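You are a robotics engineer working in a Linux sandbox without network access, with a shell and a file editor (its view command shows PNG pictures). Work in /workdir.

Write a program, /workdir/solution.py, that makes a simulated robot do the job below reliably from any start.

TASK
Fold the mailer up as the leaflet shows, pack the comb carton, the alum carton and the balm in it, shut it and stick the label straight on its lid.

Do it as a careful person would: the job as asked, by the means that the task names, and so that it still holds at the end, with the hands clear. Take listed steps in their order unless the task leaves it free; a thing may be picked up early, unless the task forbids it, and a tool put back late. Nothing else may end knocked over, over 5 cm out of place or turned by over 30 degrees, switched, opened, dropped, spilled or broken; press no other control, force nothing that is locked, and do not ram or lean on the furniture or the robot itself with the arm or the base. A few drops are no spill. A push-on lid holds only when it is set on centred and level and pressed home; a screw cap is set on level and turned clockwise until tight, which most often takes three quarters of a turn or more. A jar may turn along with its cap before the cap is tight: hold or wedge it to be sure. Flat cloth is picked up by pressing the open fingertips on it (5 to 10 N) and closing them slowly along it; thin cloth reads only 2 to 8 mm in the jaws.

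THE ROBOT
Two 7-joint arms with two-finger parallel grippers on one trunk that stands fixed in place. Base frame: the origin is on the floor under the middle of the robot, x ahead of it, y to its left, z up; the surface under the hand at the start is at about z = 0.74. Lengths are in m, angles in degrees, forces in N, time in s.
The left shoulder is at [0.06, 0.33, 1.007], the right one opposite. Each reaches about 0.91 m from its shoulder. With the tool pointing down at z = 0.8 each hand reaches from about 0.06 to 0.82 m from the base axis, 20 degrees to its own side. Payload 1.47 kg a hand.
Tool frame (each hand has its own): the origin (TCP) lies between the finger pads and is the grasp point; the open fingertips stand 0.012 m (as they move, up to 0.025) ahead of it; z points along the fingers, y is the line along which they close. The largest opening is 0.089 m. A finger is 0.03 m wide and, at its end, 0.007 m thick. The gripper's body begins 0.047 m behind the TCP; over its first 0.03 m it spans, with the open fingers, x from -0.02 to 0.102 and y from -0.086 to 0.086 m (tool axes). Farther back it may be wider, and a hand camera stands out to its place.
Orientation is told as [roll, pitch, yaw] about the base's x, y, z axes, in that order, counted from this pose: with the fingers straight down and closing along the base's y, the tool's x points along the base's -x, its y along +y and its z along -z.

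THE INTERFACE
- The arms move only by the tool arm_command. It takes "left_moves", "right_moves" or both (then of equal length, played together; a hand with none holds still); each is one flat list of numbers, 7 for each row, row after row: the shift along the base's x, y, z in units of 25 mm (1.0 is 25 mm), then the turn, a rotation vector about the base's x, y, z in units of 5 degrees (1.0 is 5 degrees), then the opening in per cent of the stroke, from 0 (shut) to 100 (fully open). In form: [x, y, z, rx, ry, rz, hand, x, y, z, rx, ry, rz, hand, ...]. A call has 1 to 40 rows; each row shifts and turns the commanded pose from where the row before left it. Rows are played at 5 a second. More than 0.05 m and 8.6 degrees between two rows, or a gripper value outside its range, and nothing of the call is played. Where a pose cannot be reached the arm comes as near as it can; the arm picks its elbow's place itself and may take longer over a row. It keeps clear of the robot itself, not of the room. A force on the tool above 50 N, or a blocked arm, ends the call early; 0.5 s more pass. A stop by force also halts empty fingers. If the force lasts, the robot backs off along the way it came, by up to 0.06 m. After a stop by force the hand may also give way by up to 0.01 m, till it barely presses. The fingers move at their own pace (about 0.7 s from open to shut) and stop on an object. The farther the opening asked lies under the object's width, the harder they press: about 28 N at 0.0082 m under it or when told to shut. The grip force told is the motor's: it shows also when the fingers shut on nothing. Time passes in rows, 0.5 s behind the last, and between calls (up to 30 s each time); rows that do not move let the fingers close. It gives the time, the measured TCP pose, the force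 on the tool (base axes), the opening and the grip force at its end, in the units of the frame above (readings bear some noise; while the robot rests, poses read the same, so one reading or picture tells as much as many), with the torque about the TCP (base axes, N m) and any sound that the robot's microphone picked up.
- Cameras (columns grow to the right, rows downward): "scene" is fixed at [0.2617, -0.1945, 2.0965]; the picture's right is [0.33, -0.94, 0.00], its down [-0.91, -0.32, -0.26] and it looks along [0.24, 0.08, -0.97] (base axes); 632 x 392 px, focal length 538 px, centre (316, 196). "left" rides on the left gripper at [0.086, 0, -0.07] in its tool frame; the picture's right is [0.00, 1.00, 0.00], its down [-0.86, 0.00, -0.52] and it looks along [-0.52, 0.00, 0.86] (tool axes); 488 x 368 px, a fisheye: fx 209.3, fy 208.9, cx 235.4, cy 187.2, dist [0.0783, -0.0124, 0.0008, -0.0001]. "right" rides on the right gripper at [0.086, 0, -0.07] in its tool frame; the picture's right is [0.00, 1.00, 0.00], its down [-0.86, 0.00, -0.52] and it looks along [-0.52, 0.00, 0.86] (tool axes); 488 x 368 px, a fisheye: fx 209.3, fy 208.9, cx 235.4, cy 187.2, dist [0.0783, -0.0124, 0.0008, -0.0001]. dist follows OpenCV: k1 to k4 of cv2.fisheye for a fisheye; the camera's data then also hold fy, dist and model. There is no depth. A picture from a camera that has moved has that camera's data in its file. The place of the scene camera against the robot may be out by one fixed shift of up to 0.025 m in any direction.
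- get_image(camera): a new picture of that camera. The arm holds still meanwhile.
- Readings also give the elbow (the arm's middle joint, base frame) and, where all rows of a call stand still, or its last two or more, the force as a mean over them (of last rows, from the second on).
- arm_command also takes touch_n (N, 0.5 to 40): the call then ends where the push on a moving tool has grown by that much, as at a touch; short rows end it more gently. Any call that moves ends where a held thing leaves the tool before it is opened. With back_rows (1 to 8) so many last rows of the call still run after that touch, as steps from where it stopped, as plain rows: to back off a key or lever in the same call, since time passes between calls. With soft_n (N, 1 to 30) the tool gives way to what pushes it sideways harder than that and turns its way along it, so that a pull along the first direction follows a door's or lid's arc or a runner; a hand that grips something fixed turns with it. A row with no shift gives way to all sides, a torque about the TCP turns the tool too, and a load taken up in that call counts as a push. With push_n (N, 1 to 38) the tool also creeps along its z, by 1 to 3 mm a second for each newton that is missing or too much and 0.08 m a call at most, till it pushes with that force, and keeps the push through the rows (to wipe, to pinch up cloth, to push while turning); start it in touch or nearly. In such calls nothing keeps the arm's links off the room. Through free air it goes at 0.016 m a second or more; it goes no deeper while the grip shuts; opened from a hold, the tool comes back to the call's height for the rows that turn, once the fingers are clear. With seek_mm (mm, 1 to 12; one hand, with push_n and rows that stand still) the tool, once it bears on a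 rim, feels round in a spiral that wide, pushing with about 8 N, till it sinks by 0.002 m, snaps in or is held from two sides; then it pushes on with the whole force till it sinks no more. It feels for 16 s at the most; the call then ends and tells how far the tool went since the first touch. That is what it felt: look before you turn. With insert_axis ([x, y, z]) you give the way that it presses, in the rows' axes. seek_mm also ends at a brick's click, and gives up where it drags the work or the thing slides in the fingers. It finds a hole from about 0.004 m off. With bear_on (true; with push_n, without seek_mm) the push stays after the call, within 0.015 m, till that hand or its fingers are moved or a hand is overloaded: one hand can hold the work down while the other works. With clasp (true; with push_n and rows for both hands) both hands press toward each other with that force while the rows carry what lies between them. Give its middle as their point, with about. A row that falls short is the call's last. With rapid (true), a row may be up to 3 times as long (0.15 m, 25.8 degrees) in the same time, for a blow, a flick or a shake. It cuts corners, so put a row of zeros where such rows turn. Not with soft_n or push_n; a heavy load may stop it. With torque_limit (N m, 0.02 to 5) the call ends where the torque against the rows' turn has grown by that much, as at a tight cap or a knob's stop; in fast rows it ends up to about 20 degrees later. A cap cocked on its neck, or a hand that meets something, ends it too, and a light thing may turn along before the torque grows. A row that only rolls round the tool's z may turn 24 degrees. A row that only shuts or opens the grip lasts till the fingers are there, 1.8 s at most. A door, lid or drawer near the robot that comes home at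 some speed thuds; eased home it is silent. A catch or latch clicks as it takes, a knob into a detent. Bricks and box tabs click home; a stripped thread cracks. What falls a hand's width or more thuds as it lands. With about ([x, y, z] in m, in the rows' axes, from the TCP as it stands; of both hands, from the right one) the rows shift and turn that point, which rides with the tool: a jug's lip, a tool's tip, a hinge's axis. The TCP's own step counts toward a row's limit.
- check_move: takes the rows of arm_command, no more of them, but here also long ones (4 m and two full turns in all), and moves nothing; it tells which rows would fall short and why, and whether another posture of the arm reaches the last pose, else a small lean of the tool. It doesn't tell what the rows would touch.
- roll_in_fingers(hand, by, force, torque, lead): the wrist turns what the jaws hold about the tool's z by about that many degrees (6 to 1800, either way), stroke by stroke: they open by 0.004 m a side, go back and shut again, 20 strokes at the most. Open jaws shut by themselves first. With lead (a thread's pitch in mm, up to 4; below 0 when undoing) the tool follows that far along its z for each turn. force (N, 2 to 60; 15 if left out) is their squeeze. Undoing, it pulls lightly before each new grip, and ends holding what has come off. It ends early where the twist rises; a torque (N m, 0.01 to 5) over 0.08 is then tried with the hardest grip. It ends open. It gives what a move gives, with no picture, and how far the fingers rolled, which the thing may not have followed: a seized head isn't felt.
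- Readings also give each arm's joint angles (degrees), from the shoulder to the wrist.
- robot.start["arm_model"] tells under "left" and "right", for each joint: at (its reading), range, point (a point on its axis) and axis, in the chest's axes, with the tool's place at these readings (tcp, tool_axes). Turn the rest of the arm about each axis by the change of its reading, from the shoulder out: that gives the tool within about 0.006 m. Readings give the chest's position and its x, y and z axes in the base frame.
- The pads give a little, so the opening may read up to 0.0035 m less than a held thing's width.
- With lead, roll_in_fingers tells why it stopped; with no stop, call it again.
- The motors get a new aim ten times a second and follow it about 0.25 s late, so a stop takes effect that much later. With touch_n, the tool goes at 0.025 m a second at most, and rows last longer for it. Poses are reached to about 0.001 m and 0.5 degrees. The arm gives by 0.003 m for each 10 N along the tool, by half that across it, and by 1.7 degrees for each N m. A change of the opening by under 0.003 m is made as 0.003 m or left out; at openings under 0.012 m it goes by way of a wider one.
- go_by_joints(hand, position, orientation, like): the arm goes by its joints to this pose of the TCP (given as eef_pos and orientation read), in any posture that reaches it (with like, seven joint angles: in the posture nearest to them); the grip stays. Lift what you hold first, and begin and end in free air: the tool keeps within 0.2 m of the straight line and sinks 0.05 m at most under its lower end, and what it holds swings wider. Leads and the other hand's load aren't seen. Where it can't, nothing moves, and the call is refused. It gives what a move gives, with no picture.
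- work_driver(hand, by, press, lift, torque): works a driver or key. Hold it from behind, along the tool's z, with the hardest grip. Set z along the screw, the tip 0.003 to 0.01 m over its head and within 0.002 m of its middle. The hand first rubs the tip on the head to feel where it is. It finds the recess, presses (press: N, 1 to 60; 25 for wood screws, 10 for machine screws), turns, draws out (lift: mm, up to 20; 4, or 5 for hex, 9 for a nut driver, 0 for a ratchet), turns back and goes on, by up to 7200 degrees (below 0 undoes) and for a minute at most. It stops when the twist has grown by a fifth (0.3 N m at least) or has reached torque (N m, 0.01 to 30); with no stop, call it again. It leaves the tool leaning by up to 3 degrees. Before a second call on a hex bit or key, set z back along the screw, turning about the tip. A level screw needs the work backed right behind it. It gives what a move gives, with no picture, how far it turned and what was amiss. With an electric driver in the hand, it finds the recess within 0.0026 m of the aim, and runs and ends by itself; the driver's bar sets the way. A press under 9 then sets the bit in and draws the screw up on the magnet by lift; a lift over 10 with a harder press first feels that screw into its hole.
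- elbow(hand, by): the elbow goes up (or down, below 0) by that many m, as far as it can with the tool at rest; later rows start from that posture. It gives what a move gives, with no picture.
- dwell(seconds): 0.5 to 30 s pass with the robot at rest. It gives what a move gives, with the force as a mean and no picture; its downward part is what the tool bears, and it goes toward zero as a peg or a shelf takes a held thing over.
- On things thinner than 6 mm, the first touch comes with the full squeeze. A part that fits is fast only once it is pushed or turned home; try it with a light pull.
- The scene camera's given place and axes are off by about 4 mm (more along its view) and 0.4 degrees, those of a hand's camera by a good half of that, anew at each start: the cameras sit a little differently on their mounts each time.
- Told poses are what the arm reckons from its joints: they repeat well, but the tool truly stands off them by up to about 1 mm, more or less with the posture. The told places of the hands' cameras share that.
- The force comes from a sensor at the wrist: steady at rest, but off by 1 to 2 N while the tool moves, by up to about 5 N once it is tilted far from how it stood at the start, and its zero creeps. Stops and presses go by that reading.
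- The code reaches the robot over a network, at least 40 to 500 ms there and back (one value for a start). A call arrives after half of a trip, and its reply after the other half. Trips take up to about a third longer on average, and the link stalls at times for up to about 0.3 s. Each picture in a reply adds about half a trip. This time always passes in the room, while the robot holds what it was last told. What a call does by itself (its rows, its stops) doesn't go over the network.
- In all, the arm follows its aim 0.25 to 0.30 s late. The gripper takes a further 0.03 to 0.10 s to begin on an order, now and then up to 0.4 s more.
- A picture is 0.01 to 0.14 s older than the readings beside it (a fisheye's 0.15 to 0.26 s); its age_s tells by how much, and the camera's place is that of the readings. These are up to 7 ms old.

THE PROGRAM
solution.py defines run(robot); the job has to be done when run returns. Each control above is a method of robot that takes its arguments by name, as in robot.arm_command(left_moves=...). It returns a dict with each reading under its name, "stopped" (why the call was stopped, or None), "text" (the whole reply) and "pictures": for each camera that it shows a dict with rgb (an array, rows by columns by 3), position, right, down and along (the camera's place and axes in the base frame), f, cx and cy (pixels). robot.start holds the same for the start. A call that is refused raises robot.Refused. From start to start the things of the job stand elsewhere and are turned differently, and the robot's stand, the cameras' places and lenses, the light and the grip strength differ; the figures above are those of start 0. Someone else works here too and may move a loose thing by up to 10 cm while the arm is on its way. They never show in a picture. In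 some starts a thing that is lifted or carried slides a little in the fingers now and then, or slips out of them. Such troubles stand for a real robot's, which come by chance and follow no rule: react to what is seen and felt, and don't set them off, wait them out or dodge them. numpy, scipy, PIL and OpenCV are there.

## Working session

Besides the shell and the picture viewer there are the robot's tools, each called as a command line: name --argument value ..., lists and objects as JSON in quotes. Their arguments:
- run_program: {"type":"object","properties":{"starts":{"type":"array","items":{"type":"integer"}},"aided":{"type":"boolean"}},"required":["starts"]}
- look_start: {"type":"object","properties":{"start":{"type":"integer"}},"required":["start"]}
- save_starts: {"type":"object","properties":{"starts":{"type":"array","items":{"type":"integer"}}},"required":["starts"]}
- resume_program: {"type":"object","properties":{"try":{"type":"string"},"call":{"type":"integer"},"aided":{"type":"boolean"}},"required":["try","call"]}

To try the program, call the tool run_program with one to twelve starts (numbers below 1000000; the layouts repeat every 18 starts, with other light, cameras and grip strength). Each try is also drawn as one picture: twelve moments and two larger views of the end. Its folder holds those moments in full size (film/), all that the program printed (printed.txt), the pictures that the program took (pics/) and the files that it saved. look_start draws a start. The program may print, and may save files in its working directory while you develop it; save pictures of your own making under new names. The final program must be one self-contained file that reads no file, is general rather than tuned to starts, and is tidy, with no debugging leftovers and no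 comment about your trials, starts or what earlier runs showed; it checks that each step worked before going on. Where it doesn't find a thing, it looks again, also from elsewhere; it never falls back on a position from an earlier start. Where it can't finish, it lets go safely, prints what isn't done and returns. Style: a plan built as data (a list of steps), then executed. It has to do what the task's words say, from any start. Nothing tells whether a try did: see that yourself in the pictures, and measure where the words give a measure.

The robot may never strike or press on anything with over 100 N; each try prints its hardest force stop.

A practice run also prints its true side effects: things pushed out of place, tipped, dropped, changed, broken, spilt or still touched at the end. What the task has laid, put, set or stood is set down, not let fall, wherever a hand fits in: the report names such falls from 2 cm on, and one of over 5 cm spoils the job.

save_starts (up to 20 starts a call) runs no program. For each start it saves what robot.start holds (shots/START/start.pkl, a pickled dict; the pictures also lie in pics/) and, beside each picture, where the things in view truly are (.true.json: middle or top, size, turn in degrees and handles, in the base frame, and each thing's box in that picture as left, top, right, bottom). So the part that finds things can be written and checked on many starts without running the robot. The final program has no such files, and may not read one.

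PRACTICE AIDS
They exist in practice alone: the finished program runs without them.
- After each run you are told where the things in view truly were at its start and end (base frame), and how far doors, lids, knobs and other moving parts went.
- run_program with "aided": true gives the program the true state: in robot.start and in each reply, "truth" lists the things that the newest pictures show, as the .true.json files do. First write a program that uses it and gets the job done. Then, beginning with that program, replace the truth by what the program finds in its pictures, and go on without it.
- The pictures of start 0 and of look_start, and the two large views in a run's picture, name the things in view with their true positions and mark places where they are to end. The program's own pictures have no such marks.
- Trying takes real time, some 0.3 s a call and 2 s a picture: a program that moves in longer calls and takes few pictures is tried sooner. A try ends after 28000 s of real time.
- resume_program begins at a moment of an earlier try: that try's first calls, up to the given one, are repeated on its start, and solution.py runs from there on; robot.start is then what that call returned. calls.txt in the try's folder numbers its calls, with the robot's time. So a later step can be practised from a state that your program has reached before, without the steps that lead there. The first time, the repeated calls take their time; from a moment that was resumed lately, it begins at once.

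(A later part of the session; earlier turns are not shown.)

```bash
cd /workdir/runs; sed -n '/stop 461/,+8p' 069_start67/log.txt | cut -c1-200; grep -h "pushed" 069_start57/log.txt 069_start61/log.txt 069_start54/log.txt| sed 's/ err \[[^]]*\]//; s/ [lr][fb]e=[-0-9]*\/[-0-9]*//g'| cut -c1-140 | head -8; for s in 54 58 59 64 65; do echo "=== $s"; sed -n '/<14 stand/,$p' 069_start$s/log.txt | grep -v "^     [lr[]\|heard\|NEED\| look " | sed 's/ err \[[^]]*\]//; s/stopped in//; s/; the comm.*//; s/(the read.*//; s/PRINT Trying to//; s/  */ /g' | cut -c1-150 | head -24; done
```

```text
   stop 461 stopped in row 4 (right hand): the held thing left the tool; the commanded pose is now the
  NEED 461 the load slipped from the fingers < _go:2004 go:743 move:675 play:691
     l [435,277,849] [40,0,-179] F [0,0,0] w 0.0 q [-12,1,1,142,49,57,-45]
     r [411,-65,821] [0,-26,91] F [-1,0,0] w 2.9 q [24,4,8,142,50,28,76]
     []
PRINT Trying to roll and lock the left side: the load slipped from the fingers.
  473 look 122/0 [208,117,90] err [-217.8,145.9,-174.4] fw=65/74 tilt57
  480 look 77/0 [206,117,90] err [-219.7,145.8,-173.8] fw=65/87 tilt57
  NEED 483 the fingers missed the front wall < run:1977 carry_out:1854 roll_side:1397 grip_front_wall:958
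  426 pushed  L[4,0,-4] R[-4,-1,4] [420,87,-92] liw=32/0 tilt2
  473 pushed  L[-3,-5,32] R[-2,2,2] [420,84,-91] low=90/-1 lwt=66/30 liw=113/0
  520 pushed  L[-3,-5,31] R[-2,3,1] [419,83,-90] low=90/50 lwt=69/56 liw=111/51
  569 pushed  L[-4,-6,32] R[-2,2,3] [419,83,-90] low=90/51 lwt=69/56 liw=111/51
  616 pushed  L[0,-5,30] R[-6,3,-3] [419,82,-89] low=90/51 lwt=70/56 liw=110/51
  417 pushed  L[3,-1,-4] R[-2,0,4] [467,-1,-91] liw=33/0
  465 pushed  L[-4,-4,22] R[-2,2,3] [469,-2,-91] low=90/-1 lwt=62/32 liw=118/1
  523 pushed  L[-5,-2,22] R[2,1,4] [469,-4,-90] liw=86/1
=== 54
 532 <14 stand_back_wall @517 [467,2,-92]
 GOODS set comb[-1,-13,11]y-2t0 alum[-403,138,8]y137t0 balm[-329,197,8]y138t0
 566 inbox comb carton 0.61 R[0,1,13] [467,3,-92] rwt=84/86
 566 <15 pack @532 [467,3,-92]
INJECT drop -120
 GOODS dropped comb[0,-13,11]y-2t0 alum[-121,-10,8]y-90t0 balm[-332,193,8]y139t0
 pack the alum carton: the load slipped from the fingers (injected).
 GOODS set comb[0,-13,11]y-3t0 alum[-25,2,26]y89t0 balm[-406,193,8]y139t0
 643 inbox alum carton 0.75 [463,-72,-94]
 643 <16 pack @566 [463,-72,-94]
 GOODS set comb[0,-13,11]y-3t0 alum[-25,2,26]y89t0 balm[30,-1,26]y167t0
 667 inbox balm 0.86 [464,-73,-94]
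 667 <17 pack @643 [464,-73,-94]
 695 <18 crease_flap @667 [463,-69,-93] llw=-4/0
 stop 722 row 30 (left hand): the held thing left the tool
 724 wing 7.2 R[5,-3,26] [464,-69,-93] llw=172/0
 726 <19 crease_wing @695 [464,-69,-93] llw=98/102
 stop 727 row 1 (right hand): the held thing left the tool
 754 wing 6.7 L[-3,-1,20] R[3,-1,0] [464,-68,-93] rlw=172/0
 756 <20 crease_wing @726 [464,-68,-93] rlw=94/102
 stop 760 row 1 (left hand): the held thing left the tool
 791 gap -1.9 L[-1,-2,16] R[3,-3,8] [464,-71,-94] l=92/-2 tf=88/65
 803 <21 shut_lid @756 [466,-70,-93] l=92/85
 found label [-1,-1,-1]
=== 58
 532 <14 stand_back_wall @517 [474,8,-93]
 stop 562 row 1 (left hand): the force on the tool changed by as much as was asked; the c
 GOODS set comb[1,-14,11]y178t0 alum[-251,79,8]y17t0 balm[-400,-137,8]y141t0
 568 inbox comb carton 0.75 R[2,0,16] [474,8,-93]
 568 <15 pack @532 [474,8,-93]
INJECT drop -70
 GOODS dropped comb[1,-14,11]y177t0 alum[-80,-13,76]y89t2 balm[-399,-137,8]y141t0
 pack the alum carton: the load slipped from the fingers (injected).
 600 inbox alum carton 1.83 [475,9,-93]
 600 <16 pack @568 [475,9,-93]
 GOODS set comb[1,-14,11]y177t0 alum[-80,-13,76]y89t2 balm[29,-5,26]y-134t0
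 624 inbox balm 0.82 [476,10,-94]
 624 <17 pack @600 [476,10,-94]
 653 <18 crease_flap @624 [476,10,-93] llw=-5/0
 680 wing 7.2 L[-3,0,0] R[2,-2,19] [476,11,-93] llw=172/0
 682 <19 crease_wing @653 [476,11,-93] llw=101/102
 stop 683 row 1 (right hand): the held thing left the tool
 711 wing 6.8 L[-3,-2,23] R[3,0,2] [475,10,-93] rlw=172/0
 713 <20 crease_wing @682 [475,10,-93] rlw=101/102
 stop 714 row 1 (left hand): the held thing left the tool
 749 gap -0.8 L[-1,-2,9] R[1,-1,14] [477,10,-93] l=92/-4 tf=88/66
 761 <21 shut_lid @713 [478,10,-93]
 found label [0,-2,0]
 765 label grasp 20 0 [478,10,-93]
=== 59
 543 <14 stand_back_wall @528 [500,103,-89]
 GOODS set comb[0,-14,11]y177t0 alum[-401,-175,8]y-141t0 balm[-275,27,8]y77t0
 578 inbox comb carton 0.43 R[1,1,14] [500,104,-89] l=-1/4
 578 <15 pack @543 [500,104,-89] l=-1/4
INJECT drop -45
 GOODS dropped comb[0,-14,11]y177t0 alum[-50,-12,26]y-88t0 balm[-274,22,8]y78t0
 pack the alum carton: the load slipped from the fingers (injected).
 pack the alum carton: the alum carton does not lie still.
 pack the alum carton: the alum carton does not lie still.
 pack the alum carton: the alum carton does not lie still.
 stop 867 row 3 (right hand): the force on the tool passed its limit at 50 N 
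 pack the alum carton: row 3 (right hand): the force on the tool passed its limit at 50 N 
 874 <16 pack @578 [507,-119,-89]
FAILED 16 pack the alum carton
wall 00:39 01:31 cpu 178
=== 64
 487 <14 stand_back_wall @472 [467,10,-93]
INJECT drop -100
 GOODS dropped comb[-119,-24,45]y172t45 alum[-271,-60,8]y-95t0 balm[-416,24,8]y24t0
 pack the comb carton: the load slipped from the fingers (injected).
 530 inbox comb carton 0.5 [468,10,-93]
 530 <15 pack @487 [468,10,-93]
 GOODS set comb[-132,-18,40]y172t37 alum[-28,-4,11]y90t0 balm[-418,24,8]y24t0
 553 inbox alum carton 0.34 [468,10,-93]
 553 <16 pack @530 [468,10,-93]
 GOODS set comb[-132,-18,40]y172t37 alum[-28,-4,11]y90t0 balm[26,-6,11]y22t0
 577 inbox balm 0.3 [468,9,-93]
 577 <17 pack @553 [468,9,-93]
 606 <18 crease_flap @577 [469,10,-94] llw=-3/0
 633 wing 6.8 L[-4,0,0] R[3,-1,19] [470,11,-94] llw=172/0
 635 <19 crease_wing @606 [470,11,-94] l=-1/4 llw=101/102
 stop 636 row 1 (right hand): the held thing left the tool
 663 wing 7.2 L[-3,-2,21] R[3,-1,1] [472,11,-94] rlw=172/0
 665 <20 crease_wing @635 [472,11,-94] rlw=93/102
 stop 666 row 1 (left hand): the held thing left the tool
 699 gap -2.0 L[-2,-2,8] R[2,-1,15] [473,11,-93] l=92/-2 tf=88/67
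 711 <21 shut_lid @665 [473,11,-92]
 found label [-2,0,-1]
 715 label grasp 20 0 [473,11,-92]
 728 held [-0.1,2.0,0.0] 0.7 [474,11,-93]
=== 65
 517 <14 stand_back_wall @502 [463,59,-91]
INJECT drop -50
 GOODS dropped comb[-70,-29,76]y-2t2 alum[-271,-97,8]y-33t0 balm[-270,-3,8]y178t0
 pack the comb carton: the load slipped from the fingers (injected).
 560 inbox comb carton 1.18 [464,60,-91]
 560 <15 pack @517 [464,60,-91]
 stop 578 row 1 (left hand): the force on the tool changed by as much as was asked; the c
 GOODS set comb[-12,-17,17]y-6t90 alum[-40,12,27]y84t36 balm[-283,13,8]y175t0
 583 inbox alum carton 0.47 [465,59,-90]
 583 <16 pack @560 [465,59,-90]
 stop 602 row 1 (left hand): the force on the tool changed by as much as was asked; the c
 GOODS set comb[-12,-18,17]y-6t90 alum[-40,12,27]y84t36 balm[28,1,26]y-163t49
 607 inbox balm 0.28 [464,47,-88]
 607 <17 pack @583 [464,47,-88]
 637 <18 crease_flap @607 [465,49,-87] llw=-4/0
 665 wing 6.4 L[-5,-2,0] R[3,-1,22] [465,50,-88] llw=172/0
 667 <19 crease_wing @637 [465,50,-88] llw=94/102
 stop 668 row 1 (right hand): the held thing left the tool
 696 wing 6.7 L[-3,-1,22] R[4,-1,2] [465,50,-88] rlw=172/0
 698 <20 crease_wing @667 [465,50,-88] rlw=102/102
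 stop 699 row 1 (left hand): the held thing left the tool
 733 gap -2.0 L[-3,-3,8] R[1,-1,15] [466,49,-88] l=92/-3 tf=88/62
 745 <21 shut_lid @698 [466,49,-87]
 found label [2,0,0]
```

```bash
cd /workdir/dev; ls ../runs/069_start67/pics | grep png | tail -18 | tr '\n' ' '
```

```text
494_left.png 495_right.png 505_left.png 506_right.png 520_left.png 521_right.png 528_left.png 529_right.png 539_left.png 540_right.png 544_left.png 545_right.png 556_left.png 557_right.png 561_left.png 562_right.png 572_left.png 573_right.png 
```

```bash
cd /workdir/dev; wc -l src/p*.py; cat src/p4_motion.py src/p5_job.py
```

```text
  180 src/p0_geometry.py
  110 src/p1_shapes.py
  174 src/p2_vision.py
  121 src/p3_room.py
  226 src/p4_motion.py
  169 src/p5_job.py
  177 src/p6_prepare.py
  269 src/p7_fold.py
  140 src/p8_pack.py
  211 src/p9_close.py
   94 src/pz_plan.py
 1871 total
# ---------------------------------------------------------------- motion

FULL_OPENING = 88.8
WRIST = 247.0      # from the tool centre point back to the wrist
FOLDED = 225.0     # the least distance of the wrist from the shoulder
ELBOW_MAX = 167    # and the elbow's angle a little short of it
GIVE = 0.3         # mm by which an arm yields to each newton


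def row(start, end):
    """The row of arm_command that leads from one pose to the next."""
    shift, spin = between(start, end)
    return [*shift / 25, *spin / 5, min(100, 100 * end.w / FULL_OPENING)]


class Arm:
    """An arm's joints, as the robot describes them."""

    def __init__(self, model, chest):
        self.at, self.limits = np.array(model["at"]), np.transpose(model["range"])
        self.joints = list(zip(1000 * np.add(chest, model["point"]), model["axis"]))
        self.tool = Pose(1000 * np.add(chest, model["tcp"]), np.transpose(model["tool_axes"]), 0)
        self.shoulder = self.joints[0][0]

    def pose_at(self, angles):
        p, R, w = self.tool
        for (point, axis), angle in reversed(list(zip(self.joints, angles - self.at))):
            turn = rot(axis, angle)
            p, R = point + turn @ (p - point), turn @ R
        return Pose(p, R, w)

    def wrist(self, pose):
        """Where the wrist is, from the shoulder."""
        return pose.p - WRIST * pose.R[:, 2] - self.shoulder

    def direction(self, pose):
        return bearing(self.wrist(pose))

    def unfolded(self, pose):
        """The pose, moved outward if the arm cannot fold up that tightly."""
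        level, height = np.linalg.norm(self.wrist(pose)[:2]), self.wrist(pose)[2]
        lacking = np.sqrt(max(0, FOLDED ** 2 - height ** 2)) - level
        return pose.plus(max(0, lacking) * heading(self.direction(pose)))

    def posture(self, pose):
        """How strained the arm is at this pose, and its easiest joint angles there."""
        easy = np.array([self.direction(pose) * self.joints[0][1][2], 10, 0, 110, 0, 60, 0])
        limits = self.limits + [[10], [-10]]
        limits[1, 3] = ELBOW_MAX

        def errors(angles):
            shift, spin = between(self.pose_at(angles), pose)
            return [*shift, *4 * spin, *(angles - easy) * [8, 1, 8, 1, 2, 2, 1] / 200]

        tries = [least_squares(errors, np.clip([*easy[:6], roll], *limits), bounds=limits, ftol=1e-3)
                 for roll in (-120, 0, 120)]
        best = min(tries, key=lambda result: result.cost)
        return np.linalg.norm(best.fun), best.x


class Rig:
    """The robot's two arms, and the latest of each of its readings."""

    def __init__(self, robot):
        self.robot, self.reply = robot, robot.start
        self.hands = [Hand(self, side) for side in SIDES]
        self.clicks = 0    # how many have been heard

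    def call(self, control, **arguments):
        try:
            reply = getattr(self.robot, control)(**arguments)
        except self.robot.Refused as refusal:
            raise Trouble(f"{control} was refused: {refusal}") from refusal
        self.reply = {**self.reply, **reply}
        self.clicks += "click" in str(reply.get("heard"))

    def move(self, paths, step=40.0, turn=8.0, **options):
        """Take each hand through its list of poses in straight rows, and see that they arrive."""
        waypoints = [[hand.aim for hand in paths]]
        for goals in zip(*paths.values()):
            legs = [(aim, goal, between(aim, goal)) for aim, goal in zip(waypoints[-1], goals)]
            count = max(1, *(int(np.ceil(max(np.linalg.norm(shift) / step,
                                             np.linalg.norm(spin) / turn)))
                             for _, _, (shift, spin) in legs))
            waypoints += [[Pose(aim.p + part * shift, turned(part * spin) @ aim.R, goal.w)
                           for aim, goal, (shift, spin) in legs]
                          for part in np.arange(1, count + 1) / count]
        del waypoints[0]
        while waypoints:
            del waypoints[:self.play(dict(zip(paths, zip(*waypoints[:40]))), options)]

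    def play(self, paths, options):
        """Play one row for each pose; tell how many of them are done with (None: the whole move)."""
        self.call("arm_command", **options, **{
            f"{hand.name}_moves": np.ravel([row(*leg) for leg in zip((hand.aim, *path), path)]).tolist()
            for hand, path in paths.items()})
        stop, text = self.reply["stopped"] or "", self.reply["text"]
        astray = "out of reach" in text and any(hand.strayed_from(path[-1]) for hand, path in paths.items())
        holders = {hand: [hand.aim] for hand in self.hands if hand.holds and hand not in paths}
        for hand, path in paths.items():
            hand.aim = path[-1]
        if stop or astray or "push_n" in options:
            for hand in self.hands if stop else paths:
                hand.resync()
        parted, touched = "left the tool" in stop, "as was asked" in stop
        need(not (parted and any(hand.carries for hand in self.hands)), "the load slipped from the fingers")
        need(parted or touched or not stop, stop)
        need(stop or not astray, "a hand fell short of its pose")
        if stop and holders:    # a stop takes the push off both hands
            self.move(holders)
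        return int(re.search(r"row (\d+)", stop)[1]) if parted else None if touched else len(path)


def clearance(pose, points):
    """How far a hand that comes along its fingers to this pose stays from the points."""
    x, y, z = ((points - pose.p) @ pose.R - fingers_ahead(pose.w) * Z).T
    parts = ((-15, 15, pose.w / 2 + 11, 0),         # fingers: from x, to x, half width, depth
             (-18, 18, 50 + 0.38 * pose.w, 50),     # their linkage
             (-28, 112, 52, 62), (-57, 0, 30, 105))    # the body and what it bears
    return min(np.max([x0 - x, x - x1, abs(y) - half, z + depth], 0).min()
               for x0, x1, half, depth in parts)


class Hand:
    def __init__(self, rig, side):
        self.rig, self.side, self.name = rig, side, "left" if side == LEFT else "right"
        self.arm = Arm(rig.robot.start["arm_model"][self.name], rig.reply["chest position"])
        self.aim = self.pose            # the pose last asked for
        self.zero = np.zeros(3)         # the force reading in free air
        self.holds = None               # how or where it keeps the mailer in place
        self.carries = None             # while it carries a thing: the pose to take that back to

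    def reading(self, name):
        return np.array(self.rig.reply[f"{self.name}_{name}"], float)

    @property
    def pose(self):
        R = Rotation.from_euler("xyz", self.reading("orientation"), degrees=True).as_matrix()
        opening = min(FULL_OPENING, 1000 * self.reading("opening"))
        return Pose(1000 * self.reading("eef_pos"), R @ DOWN, opening)

    @property
    def force(self):
        return self.reading("contact_force") - self.zero

    def tips(self, spot=(0, 0, 0)):
        p, R, w = self.pose
        return p + R @ (np.asarray(spot) + fingers_ahead(w) * Z)

    def resync(self):
        self.aim = self.pose.opened(self.aim.w)

    def strayed_from(self, pose, distance=10, angle=4):
        shift, spin = between(self.pose, pose)
        return np.linalg.norm(shift) > distance or np.linalg.norm(spin) > angle

    def go(self, *poses, **options):
        self.rig.move({self: poses}, **options)

    def shift(self, shift, **options):
        self.go(self.aim.plus(shift), **options)

    def withdraw(self, distance):
        self.shift(-distance * self.aim.R[:, 2])

    def grip(self, w):
        self.go(self.aim.opened(w))

    def push(self, force, direction, *poses, **options):
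        """Push with this force, at rest or on the way through the poses."""
        self.go(*(poses or [self.aim] * 7), insert_axis=list(map(float, direction)),
                push_n=float(np.clip(force - self.zero @ direction, 1, 38)), **options)

    def ease_off(self, shift):
        """Leave a push, during which the arm's true aim has crept on."""
        self.shift(shift, step=np.linalg.norm(shift) / 3)
        self.resync()

    def bear(self, force):
        """Sink until the fingers press straight down with this force."""
        lowest = self.aim.p[2] - GIVE * force - 10
        for _ in range(8):
            excess = self.force - force * Z
            excess[:2] *= np.linalg.norm(excess[:2]) > 4
            if np.linalg.norm(excess) < 1 + force / 10 or self.aim.p[2] < lowest:
                break
            self.shift(np.clip(GIVE * excess, -7, 7))
        need(self.force[2] > force / 2, "the fingers found nothing to press on")

    def lean_and_twist(self, pose):
        """The tool's lean from upright, and the bearing of its camera as the wrist can reach it."""
        back, arm = -pose.R[:, 2], self.arm.direction(pose)
        lean = unit(np.cross(Z, back)) * np.degrees(np.arccos(np.clip(back[2], -1, 1)))
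        return lean, arm + wrap(bearing(turned(-lean) @ pose.R[:, 0]) - arm)

    def crossing(self, goal):
        """Poses that lead straight to the goal, with the wrist turning the way it can."""
        (lean0, twist0), (lean1, twist1) = map(self.lean_and_twist, (self.aim, goal))
        return [Pose(self.aim.p + part * (goal.p - self.aim.p),
                     turned(lean0 + part * (lean1 - lean0))
                     @ tool(Z, heading(twist0 + part * (twist1 - twist0))), goal.w)
                for part in np.linspace(0, 1, int(abs(twist1 - twist0) / 30) + 2)[1:]]

    def swing_to(self, pose):
        """Go by the joints, which leaves the arm in an easy posture."""
        self.rig.call("go_by_joints", hand=self.name, position=(pose.p / 1000).tolist(),
                      orientation=Rotation.from_matrix(pose.R @ DOWN).as_euler("xyz", True).tolist(),
                      like=self.arm.posture(pose)[1].tolist())
        self.resync()
        need(not self.rig.reply["stopped"], self.rig.reply["stopped"])

    def fly(self, goal, height):
        """Go to a pose in free air by way of this height above the table."""
        first, last = (pose.plus(Z * max(0, TABLE + height - pose.p[2])) for pose in (self.aim, goal))
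        if self.strayed_from(first):
            self.go(self.arm.unfolded(first))
        try:
            self.swing_to(last)
        except Trouble:    # from an upright tool, the wrist can bend any way
            self.go(*self.crossing(last._replace(R=turned(-self.lean_and_twist(last)[0]) @ last.R)))
            try:
                self.swing_to(last)
            except Trouble:
                self.go(last)
        self.go(goal)
        self.zero = self.reading("contact_force")
# ---------------------------------------------------------------- the workplace

SQUARE = -90.0    # the mailer's yaw when its front wall faces the robot
SIDE_PANELS = ("outer", "top", "inner")


def side_folds(s, *angles):
    return {(panel, s): angle for panel, angle in zip(SIDE_PANELS, angles)}


def rests(name):
    """The folds at which a panel may have come to rest."""
    if "outer" in name:    # a side lies flat or kinked, has sprung back or is locked
        shapes = [(outer, top, 0) for outer in (0, 25, 50) for top in (0, 15, 30, 45)]
        return [side_folds(name[1], *shape) for shape in (*shapes, (50, 55, 50), (90, 86, 94))]
    return [{name: angle} for angle in range(-25, 91, 5)]


class Job:
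    """The hands, the cameras and all that has been seen so far."""

    def __init__(self, robot):
        self.rig = Rig(robot)
        self.hands = dict(zip(SIDES, self.rig.hands))
        self.cameras = {hand.name: Camera(robot.start["pictures"][hand.name]["rgb"])
                        for hand in self.hands.values()}
        self.mailer = {}      # its state, as last seen
        self.folds = {}       # the angles that its creased panels are expected at
        self.room = None
        self.goods = {}       # the frame of each good that is not packed yet
        self.feeder = None    # the frame of the label on its feeder
        self.lifted = set()   # the names of the things that have been on their way to the box
        self.clicks = {}      # how many had been heard when the work on each side began
        self.views = []

    @property
    def place(self):
        return np.array([self.mailer[name] for name in ("x", "y", "yaw")])

    @property
    def box(self):
        return Frame(*self.place)

    def photograph(self, *sides):
        self.rig.call("dwell", seconds=0.5)
        self.views = []
        for side in sides or SIDES:
            name = self.hands[side].name
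            self.rig.call("get_image", camera=name)
            self.views.append(View(self.rig.reply["pictures"][name], self.cameras[name]))
        return self.views

    def expect(self, folds):
        self.folds.update(folds)
        self.mailer.update(folds)

    def look(self, *unsure):
        """Find the mailer's place and folds anew; the unsure panels may be at any angle."""
        views, choices = self.photograph(), [rests(name) for name in unsure]
        unsure = [name for choice in choices for name in choice[0]]
        slack = {"x": 4, "y": 4, "yaw": 2, "lid": 2, **dict.fromkeys([*self.folds, *unsure], 4)}

        def merit(state):
            confirmed, denied = agreement(MAILER, state, views)
            surprises = [abs(state.get(name, 0) - expected.get(name, 0)) for name in unsure]
            return confirmed - 2 * denied - np.minimum(surprises, 24).sum() / 3

        for radius, turn, step in ((0, 0, 0), (24, 8, 3), (120, 30, 8), (240, 180, 14)):
            expected = {**self.mailer, **self.folds}
            guesses = [search(MAILER, expected, views, radius, turn, step) if radius else expected]
            for choice in choices:
                guesses.append(max(({**guesses[-1], **rest} for rest in choice), key=merit))
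            state = max((fit(MAILER, guess, views, slack) for guess in guesses), key=merit)
            confirmed, denied = agreement(MAILER, state, views)
            if confirmed > 30 + 4 * denied:
                self.mailer = state
                self.folds.update({name: state[name] for name in unsure})
                return
        raise Trouble("the mailer does not look as expected")

    def sight_goods(self):
        """Note where the latest pictures show the goods, and tell which ones they show."""
        seen = {good: find_good(good, self.views, self.room) for good in self.goods}
        seen = {good: frame for good, frame in seen.items() if frame}
        self.goods.update(seen)
        return seen

    def fly(self, side, pose):
        """Take a hand over everything on the table to a pose given in the base frame."""
        top = MAILER.points(self.mailer)[:, 2].max() - TABLE
        self.let_go(side)
        self.hands[side].fly(pose, max(top, FEEDER_TOP) + 75)

    def stand_off(self, *sides, away=190):
        """Lift hands clear of the mailer, to where their cameras see it."""
        for s in sides:
            spot = (max(self.mailer["x"] - 20, 400), self.mailer["y"] - away * s, TABLE + 250)
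            pose = tips_at(spot, leaning(15, -s * Y, -s * Y))
            if self.hands[s].strayed_from(pose):
                self.fly(s, pose)

    def let_go(self, side):
        hand = self.hands[side]
        if hand.holds == "grip":
            hand.carries = None
            hand.grip(40)
            self.expect({"front": 90 if self.folds.get(("outer", LEFT), 0) > 70 else 74})
        elif hand.holds == "astride":
            hand.grip(FULL_OPENING)
        elif hand.holds:
            hand.shift((hand.pose.p[2] - hand.aim.p[2] + 35 - fingers_ahead(hand.aim.w)) * Z)
            hand.grip(0)
        if hand.holds:
            hand.holds = None
            hand.withdraw(80)

    def press_down(self, s, u, v, w, force, look=True):
        """Pin the mailer to the table with the fingertips of hand s."""
        hand, R = self.hands[s], leaning(12, s * X, s * X)

        def above(z, opening=0):
            return self.box(tips_at((u, v, CARD + z), R, opening, (15, 0, 0)))

        self.fly(s, above(85))
        if look:
            self.look()
        hand.go(above(85), above(9))
        hand.go(above(6, w), above(1.5, w))
        hand.holds = "floor"
        hand.bear(force)

    def grip_front_wall(self, s, u):
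        """Hold the mailer by its front wall with hand s, its floor lightly on the table."""
        hand = self.hands[s]
        if hand.holds == "grip":
            return

        def at(v, z, w):
            return self.box(tips_at((s * u, v - FLOOR_V, z), leaning(15, s * X, s * X), w))

        self.fly(s, at(-6, 85, 44))
        self.look("front")
        hand.go(at(-6, 75, 44), at(-6, 30, 44))
        hand.go(at(0, 30, 14))
        hand.holds = "grip"
        hand.grip(0)
        need(1 < hand.pose.w < 5, "the fingers missed the front wall")
        hand.bear(4)
        self.expect({"front": 90})
        self.look()

    def press_wall(self, s, wall):
        """Pin the box to the table by the top edge of its "front" wall or of its "side" wall s."""
        hand = self.hands[s]
        spot, out, lean, w, force = {
            "side": ((s * 84.7, -20, WALL_TOP), s * X, 18, 16, 18),
            "front": ((0, -FLOOR_V - CARD / 2, WALL_TOP), -Y, 16, 40, 25)}[wall]
        if hand.holds == wall:
            return

        def above(z, aside=0):
            return self.box(tips_at(spot + z * Z + aside * out, leaning(lean, out, out), w, (-6, 0, 0)))

        self.fly(s, above(50, 30))
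        self.look()
        hand.go(above(12), above(2))
        hand.holds = wall
        hand.bear(force)
        self.look()
```

```bash
cd /workdir/dev; cat src/p7_fold.py src/p8_pack.py
```

```text
# ---------------------------------------------------------------- folding the tray
#
# Card springs back by almost half of its fold, so each panel is bent well past upright.

def trace(job, hand, pose_at, angles, **options):
    """Take a hand through the poses, given in the mailer's frame, for these fold angles."""
    box = job.box
    hand.go(*(box(pose_at(angle)) for angle in angles), **options)


def start_back_wall(job):
    """Bend the lid up a little by the friction of a pad against the cut edge of its wing."""
    hand, crease = job.hands[RIGHT], Crease((0, FLOOR_V, CARD / 2), Y)
    spot, out = np.array([90, 180.6, 0]), heading(70.3)
    R = leaning(5, out, np.cross(out, Z))    # the other finger stays above the card
    pad = (0, 35 * np.sign(R[:, 1] @ out), 0)
    beside = tips_at(spot + 8 * out + 2 * Z, R, 70, pad)
    if job.mailer.get("back", 0) > 9:
        return
    job.press_down(LEFT, -25, -2, 0, 25)
    job.fly(RIGHT, job.box(beside.plus(45 * Z)))
    job.look()
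    box, angles = job.box, (0, 10, 25, 42, 60)
    hand.go(box(beside))
    hand.push(6, -Z)
    for _ in range(4):
        hand.push(10, box.R @ -out)
        if hand.force @ box.R @ out > 7.5 and (box.local(hand.tips(pad)) - spot) @ out < 2:
            break
    for a, b in zip(angles, angles[1:]):
        rise = box.R @ (crease.swing(b, spot) - crease.swing(a, spot))
        hand.push(5, box.R @ rot(crease.axis, (a + b) / 2) @ -out, hand.aim.plus(rise), step=4)
    hand.ease_off(box.R @ (35 * out - 5 * Z))
    hand.shift(30 * Z)
    job.look("back")
    need(job.mailer["back"] > 9, "the back wall stayed flat")


def fold_back_wall(job):
    """Raise the lid by its flap, then push near its foot, so that its own crease is spared."""
    hand, crease = job.hands[RIGHT], Crease((0, FLOOR_V, CARD / 2), Y)

    def behind_lid(angle):
        R = rot(X, -ramp(angle, (36, 0), (60, 46), (108, 0))) @ leaning(38, X, Y)
        spot = crease.at(angle, ramp(angle, (60, 168), (76, 88)), ramp(angle, (0, 30), (40, 26), (58, 1.5)))
        return tips_at(spot + ramp(angle, (60, 50), (76, 22)) * X, R, 0,
                       (-15, ramp(angle, (95, -7), (115, 7)), 0))

    first = np.clip(job.mailer["back"] - 6, 14, 30)
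    job.fly(RIGHT, job.box(behind_lid(first).plus(42 * X)))
    if job.mailer["back"] < 32:
        if job.hands[LEFT].holds is None:
            job.press_down(LEFT, -25, -2, 0, 25)
        trace(job, hand, behind_lid, [*span(first, 60), 60, *span(60, 76), 76, 76, *span(76, 30, 10)])
        job.expect({"back": 37})
    job.press_down(LEFT, -190, 0, 64, 28)
    job.look()
    trace(job, hand, behind_lid, [*span(30, 143), 143])
    trace(job, hand, behind_lid, span(143, 55, 10))
    hand.shift(job.box.R @ (65, 0, 20))
    job.expect({"back": 64})
    job.stand_off(RIGHT)
    job.look("back")
    need(job.mailer["back"] > 55, "the back wall sprang back")


def start_front_wall(job):
    """Tip the mailer back by its lid, get a finger under the front wall and scoop that up."""
    hand, holder = job.hands[RIGHT], job.hands[LEFT]
    front, back = Crease((32, -FLOOR_V, CARD / 2), -Y), Crease((-30, FLOOR_V, CARD / 2), Y)

    def scooping(spot, w=26):
        return tips_at(spot, leaning(ramp(spot[2], (30, 45), (55, 32)), -Y, X), w, (0, w / 2, 0))

    def on_lid(angle):
        R = leaning(12, -X, -X)
        return tips_at(back.at(angle, 185, -CARD / 2), R, 0, leading_corner(R, 0, -back.inward(angle)))

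    if job.mailer.get("front", 0) > 30:
        return
    job.stand_off(*SIDES)
    job.look("back", "front")
    upright = job.mailer["back"]
    job.fly(RIGHT, job.box(scooping((32, -124, 7), 50)))
    job.fly(LEFT, job.box(on_lid(upright + 8)))
    trace(job, holder, on_lid, span(upright + 8, upright - 12, 2))
    hand.go(job.box(scooping((32, -88, 7), 50)), step=8)
    trace(job, holder, on_lid, span(upright - 12, upright + 8, 2))
    job.press_down(LEFT, -35, 8, 0, 25, look=False)
    job.expect({"front": 15})
    job.look("front")
    need(job.mailer["front"] > 8, "the finger did not get under the front wall")
    trace(job, hand, lambda angle: scooping(front.at(angle, ramp(angle, (20, 47), (60, 57)))),
          [*span(15, 105, 10), 105, *span(105, 60, 15)])
    hand.shift(job.box.R @ (0, -65, 0))
    job.expect({"front": 42})
    job.stand_off(RIGHT)
    job.look("front")
    need(job.mailer["front"] > 30, "the front wall stayed flat")


def fold_front_wall(job):
    hand, crease = job.hands[RIGHT], Crease((32, -FLOOR_V, CARD / 2), -Y)

    def shoving(angle):
        lean = ramp(angle, (30, 52), (45, 50), (90, 22), (140, 8))
        R = tool((-0.1, -sin(lean), cos(lean)), -X)
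        return tips_at(crease.at(angle, 57.5), R, 0, leading_corner(R, 0, crease.inward(angle)))

    job.press_down(LEFT, -168, 0, 64, 27)
    job.fly(RIGHT, job.box(shoving(30).plus((0, -30, 10))))
    job.look()
    trace(job, hand, shoving, [*span(30, 155), 155, *span(155, 70, 10)])
    hand.shift(job.box.R @ (0, -15, 70))
    job.expect({"front": 72})
    job.stand_off(RIGHT)
    job.look("front")
    need(job.mailer["front"] > 62, "the front wall sprang back")


def sweep_ear(job, s, ear, behind_ear, away, last):
    """Turn an ear in with the flat of the shut fingers, coming from its outer face."""
    hand = job.hands[s]
    job.fly(s, job.box(behind_ear(-25).plus((s * 54, away, 50))))
    job.look()
    hand.go(job.box(behind_ear(-25).plus((s * 4, away, 0))))
    trace(job, hand, behind_ear, [*span(-25, last, 10), last, *span(last, last / 2, 15)])
    hand.shift(job.box.R @ (s * 40, 0, 60))
    job.expect({ear: 82})
    job.look(ear)
    need(job.mailer[ear] > 58, "the ear sprang back")


def fold_back_ear(job, s):
    wall = Crease((s * 80, FLOOR_V, CARD / 2), Y)

    def behind_ear(angle):
        lean = ramp(angle, (0, job.mailer["back"] - 2), (30, 63))
        height = ramp(angle, (-20, 34), (30, 26), (90, 17), (140, 16), (170, 17))
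        crease = Crease(wall.at(lean, height, 0), s * X, wall.inward(lean))
        return blade(slanted(s, 38, ramp(angle, (40, 0), (90, 12)), -s * X),
                     crease.at(angle, ramp(angle, (90, 29), (150, 25))), crease.inward(angle))

    job.stand_off(s)
    job.press_down(-s, -s * 35, 6, 36, 20)    # the spread knuckles keep both walls from following
    job.look("back", "front")
    sweep_ear(job, s, ("back ear", s), behind_ear, 10, 160)


def fold_front_ear(job, s):
    crease = Crease((s * 80, -FLOOR_V, 27), s * X, Y)

    def behind_ear(angle):
        return blade(slanted(s, 35, 0, -s * X), crease.at(angle, 29), crease.inward(angle))

    job.grip_front_wall(-s, 52)
    sweep_ear(job, s, ("front ear", s), behind_ear, -10, 172)


def rolling(s, angle, reach=100):
    """The hand's pose while the inner wall points at this angle: 0 flat, 90 up, 270 home."""
    lean = ramp(angle, (120, 40), (180, 20), (215, 10), (240, 0))
    R = rot(Y, s * lean) @ tool((0, -ramp(angle, (60, 0), (140, 0.2)), 1), Y)
    outer = np.sign(R[0, 1]) * s
    if angle <= 90:
        slack = max(0, 35 * np.tan(np.radians(40 - angle)))
        spot = Crease((s * 83.2, -15, CARD / 2), s * X).at(angle, reach, CARD / 2 + slack)
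        return tips_at(spot, R, 0, (0, -7 * outer, 0))
    spot = Crease((s * 79.7, -15, 67), s * X).at(angle, ramp(angle, (90, 34.5), (150, 47)), 5)
    w = ramp(angle, (90, 0), (140, 48))
    if angle >= 180:
        w = (ramp(angle, (225, 84.7), (245, 88)) - s * spot[0]) / cos(lean)
    spot += Z * ramp(angle, (245, 0), (262, 5))
    spot -= R[:, 2] * ramp(angle, (60, 0), (140, 3))
    return tips_at(spot, R, w, (0, -outer * (w / 2 + ramp(angle, (150, 7), (170, 0))), 0))


def raise_side(job, s):
    """Get a finger under the end of a side, while the other hand tilts the mailer, and raise it."""
    hand, holder = job.hands[s], job.hands[-s]
    pivot, tilt, first = (85, 22, 52) if job.mailer.get(("outer", -s), 0) > 45 else (218, 11, 35)
    edge, R, level = Crease((-s * pivot, 0, 0), s * X), rolling(s, 0).R, holder.aim
    slopes = np.cumsum([job.mailer.get((panel, s), 0) for panel in SIDE_PANELS])
    length, rise = np.array([cos(slopes), sin(slopes)]) @ (65, 7, 63.8)
    end, reach = edge.swing(tilt, np.array([s * (83.2 + length), -15, rise])), np.hypot(length, rise) - 35.8

    def under(out, up):
        return job.box(tips_at(end + (s * out, 0, up), R, 0, (0, -7 * s * np.sign(R[0, 1]), 0)))

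    job.fly(s, under(40, 10))
    holder.carries = level
    trace(job, holder, lambda angle: edge.carry(angle, job.box.relative(level)), span(0, tilt))
    hand.go(under(20, -40), under(-12, -42))
    tr('tilted')
    holder.carries = None
    job.rig.move({hand: [job.box(rolling(s, first, reach))], holder: [level]}, step=8)
    tr('raised')
    for a, b in ((first, 140), (140, 185)):
        trace(job, hand, lambda angle: rolling(s, angle, reach), [*span(a, b, 8), b])
        tr('rolled', b)


def catch_side(job, s):
    """Take a side that has sprung back half way between the fingers, and raise it."""
    hand, crease = job.hands[s], Crease((s * 83.2, 0, CARD / 2), s * X)
    first = job.mailer["outer", s] - 96
    pose = job.box(crease.carry(first, rolling(s, 175)))
    job.fly(s, pose.plus(-50 * pose.R[:, 2]))
    trace(job, hand, lambda angle: crease.carry(angle, rolling(s, 175)), span(first, 0))


def seat_tab(job, s):
    """Pinch a rolled side wall together and push it down, until its tab clicks into the floor."""
    hand = job.hands[s]
    for _ in range(4):    # the tab drags on the floor; rising fingers help it along
        hand.grip(0)
        hand.shift(4 * Z, step=1)
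        pinched = hand.pose.w
        tr('pinched', pinched)
        if pinched < 12:
            break
        hand.grip(pinched + 4)
        hand.shift(-9 * Z, step=3)
    for _ in range(9 if 8 < pinched < 12 else 0):
        if job.rig.clicks == job.clicks[s] and hand.force[2] < 32:
            hand.shift(-3 * Z, step=1.5)
    tr('pushed')
    hand.go(*[hand.pose.opened(30)] * 2, hand.pose.opened(30).plus(60 * Z))
    need(8 < pinched < 12, "the side wall did not roll together")
    hand.go(*(job.box(tips_at((s * 80, -10, z), tool((0, -0.1, 1), Y))) for z in (85, 85, 70)))
    hand.bear(12)
    hand.shift(40 * Z)


def roll_side(job, s):
    """Raise a side wall over the ears, roll its inner half down and lock its tab."""
    hand = job.hands[s]
    if job.rig.clicks == job.clicks.setdefault(s, job.rig.clicks):
        job.stand_off(s)
        job.grip_front_wall(-s, 38 if job.mailer.get(("outer", -s), 0) > 45 else 52)
        (catch_side if job.mailer.get(("inner", s), 0) > 25 else raise_side)(job, s)
        for a, b, step in ((185, 245, 8), (245, 268, 3)):
            trace(job, hand, lambda angle: rolling(s, angle), [*span(a, b, step), b])
        seat_tab(job, s)
    need(job.rig.clicks > job.clicks[s], "the tab did not click home")
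    job.expect({**side_folds(s, 89.5, 86, 94), ("front ear", s): 89, ("back ear", s): 89, "front": 90})
    job.stand_off(s)
    job.look()


def stand_back_wall(job):
    hand, crease = job.hands[RIGHT], Crease((50, FLOOR_V, CARD / 2), Y)

    def behind_lid(angle):
        spot = crease.at(angle, 170, CARD / 2 + 25 * cos(angle))
        return tips_at(spot, slanted(RIGHT, 38, 0, Y), 0, (-15, 0, 0))

    job.stand_off(RIGHT)
    job.grip_front_wall(LEFT, 38)
    first = job.mailer["back"] - 6
    job.fly(RIGHT, job.box(behind_lid(first).plus(70 * X)))
    trace(job, hand, behind_lid, [*span(first, 96), 96, *span(96, 70)])
    hand.shift(job.box.R @ (90, 0, 0))
    job.expect({"back": 90})
    job.stand_off(*SIDES)
    job.look("back")
    need(job.mailer["back"] > 85, "the back wall sprang back")


# ---------------------------------------------------------------- packing

CARRY_HEIGHT = 42.0    # of the fingertips, for a good on its way over the table


def best_grasp(job, good, leans):
    """The left hand's best pose for taking a good by its long sides, and the room that it lacks.

    A positive lean takes the wrist toward the side that the camera is on.
    """
    hand, frame, options = job.hands[LEFT], job.goods[good], []
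    things = np.vstack([MAILER.points(job.mailer),
                        *(other.top(job.goods[other]) for other in job.goods if other != good)])
    things = np.vstack([things[things[:, 2] > TABLE + 5], [0, 0, 0]])
    for lean in leans:
        for angle in range(0, 360, 30) if good == BALM else (frame.yaw, frame.yaw + 180):
            pose = tips_at(frame.origin + max(8, 4 + 15 * sin(abs(lean))) * Z,
                           leaning(lean, heading(angle), heading(angle)), good.width + 18)
            body = pose.p + np.array([(112, 0, -60), (0, 70, -60), (0, -70, -60)]) @ pose.R.T
            lack = max(0, -clearance(pose, things))
            cost = (2 * lack + hand.arm.posture(pose)[0] + np.linalg.norm(between(hand.aim, pose)[1]) / 100
                    + max(0, 10 - job.room.grid.at(job.room.clear, body).min()) / 2)
            options.append((cost, pose, lack))
    return min(options, key=lambda option: option[0])[1:]


def pick_up(job, good, leans):
    hand = job.hands[LEFT]
    grasp, lack = best_grasp(job, good, leans)
    for _ in range(5):
        job.fly(LEFT, grasp.plus(62 * Z))
        job.photograph(LEFT)
        if good not in job.sight_goods():
            job.goods[good] = seek(job, good)
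        grasp, lack = best_grasp(job, good, leans)
        if not hand.strayed_from(grasp.plus(62 * Z), 20, 15):
            break
    else:
        raise Trouble(f"the {good.name} does not lie still")
    need(lack < 6, f"there is no room for the fingers beside the {good.name}")
    hand.go(grasp.plus(40 * Z), grasp.plus(15 * Z))
    hand.go(grasp, touch_n=10)
    need(not hand.strayed_from(grasp, 4), f"the fingers did not get down beside the {good.name}")
    hand.go(grasp.opened(good.width + 2).plus(Z))
    hand.grip(0)
    need(abs(hand.pose.w - good.width + 1.5) < 4, f"the fingers missed the {good.name}")
    hand.carries = hand.aim
    hand.shift((CARRY_HEIGHT - GOOD_HEIGHT / 2) * Z)


def set_down(hand, pose):
    """Lower a good to the pose, or until it stands on something, and let go of it."""
    hand.go(pose.plus(20 * Z), step=18)
    hand.go(pose, touch_n=8)
    need(hand.pose.w > 10, "the load slipped from the fingers")
    hand.carries = None
    hand.grip(hand.pose.w + 7)


def seek(job, good):
    """Look for a good from several places above the table."""
    for x, y, twist in ((460, 330, 0), (430, 300, -110), (560, 150, 60), (400, 430, 90)):
        job.fly(LEFT, tips_at((x, y, TABLE + 250), tool(Z, heading(twist))))
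        frame = find_good(good, job.photograph(), job.room)
        if frame:
            return frame
    raise Trouble(f"the {good.name} is nowhere to be seen")


def set_aside(job, good, aside):
    """Move a good to the nearest free spot that lies some way `aside`, as that map tells."""
    hand, room, xy = job.hands[LEFT], job.room, job.room.grid.xy
    pick_up(job, good, (10, -25))
    start = job.goods[good].origin[:2]
    margin = np.min([aside - 20, room.clear - 110, room.inside - 25] + [
        np.linalg.norm(xy - frame.origin[:2], axis=2) - other.length / 2 - 35
        for other, frame in job.goods.items() if other != good], 0) - good.length / 2
    reach = np.linalg.norm(xy - hand.arm.shoulder[:2], axis=2)
    cost = (np.linalg.norm(xy - start, axis=2)
            + 20 * ((-margin).clip(0) + (abs(reach - 440) - 130).clip(0)))
    shift = np.array([*(xy.reshape(-1, 2)[cost.argmin()] - start), 0])
    hand.shift(shift, step=25)
    set_down(hand, hand.carries.plus(shift - Z))
    job.goods[good] = Frame(*(start + shift[:2]), job.goods[good].yaw)
    hand.shift(70 * Z)


def slide_box(job, distance):
    """Take the box by its front wall and slide it to the right."""
    job.stand_off(LEFT)
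    job.grip_front_wall(RIGHT, 38)
    job.hands[RIGHT].shift(job.box.R @ X * distance, step=10)
    job.mailer.update(zip("xy", job.box.point(distance * X)))
    job.stand_off(RIGHT)
    job.look()


def lies_in_box(job, good):
    """Whether the latest pictures show the good's colour within the box."""
    spots = job.box.point([[(u, v, 25) for u in range(-70, 71, 2)] for v in range(-38, 39, 2)])
    area = 4 * max(view.sample(good.colour, view.project(spots)).sum() for view in job.views)
    tr('inbox', good.name, round(area / good.length / good.width, 2))
    return area > 0.15 * good.length * good.width


def pack(job, good):
    """Set a good down in the box: the comb on its floor, the others on the comb."""
    hand, lengthwise = job.hands[LEFT], good == COMB
    lean, (u, v, z) = 0 if lengthwise else 15, good.place
    R, lane = (tool(Z, heading(177)), -30) if lengthwise else (leaning(lean, -Y, -Y), -15)

    def at(*point):
        return job.box(tips_at(point, R, good.width)).opened(0)

    if good.name in job.lifted and good not in job.sight_goods() and lies_in_box(job, good):
        del job.goods[good]
        return
    if -175 < job.box.local(job.goods[good].origin)[0] < -60 and best_grasp(job, good, [lean])[1] > 3:
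        slide_box(job, 75)
    if best_grasp(job, good, [lean])[1] > 3:
        set_aside(job, good, job.room.grid.distance_from([at_places(job.place, FOR_THE_REST.room)]))
    if lengthwise:
        job.press_wall(RIGHT, "side")    # the knuckles will lean on the lid and turn the box a little
    else:
        job.stand_off(RIGHT)
    pick_up(job, good, [lean])
    job.lifted.add(good.name)
    hand.shift(job.box.R @ (min(0, -260 - job.box.local(hand.aim.p)[0]), 0, 0))
    hand.go(*hand.crossing(at(-260, lane, CARRY_HEIGHT)), at(-250, lane, 60))
    if not job.hands[RIGHT].holds:
        job.look()
    way_in = [at(-170, lane, 90), at(u, lane, 90), at(u, v + 4, 84), at(u, v + 4, 52)]
    hand.go(*way_in, step=18)
    set_down(hand, at(u, v, z))
    hand.go(*(pose.opened(hand.aim.w) for pose in way_in[:0:-1]), step=20)
    job.photograph(LEFT)
    need(lies_in_box(job, good), f"the {good.name} is not in the box")
    del job.goods[good]
```

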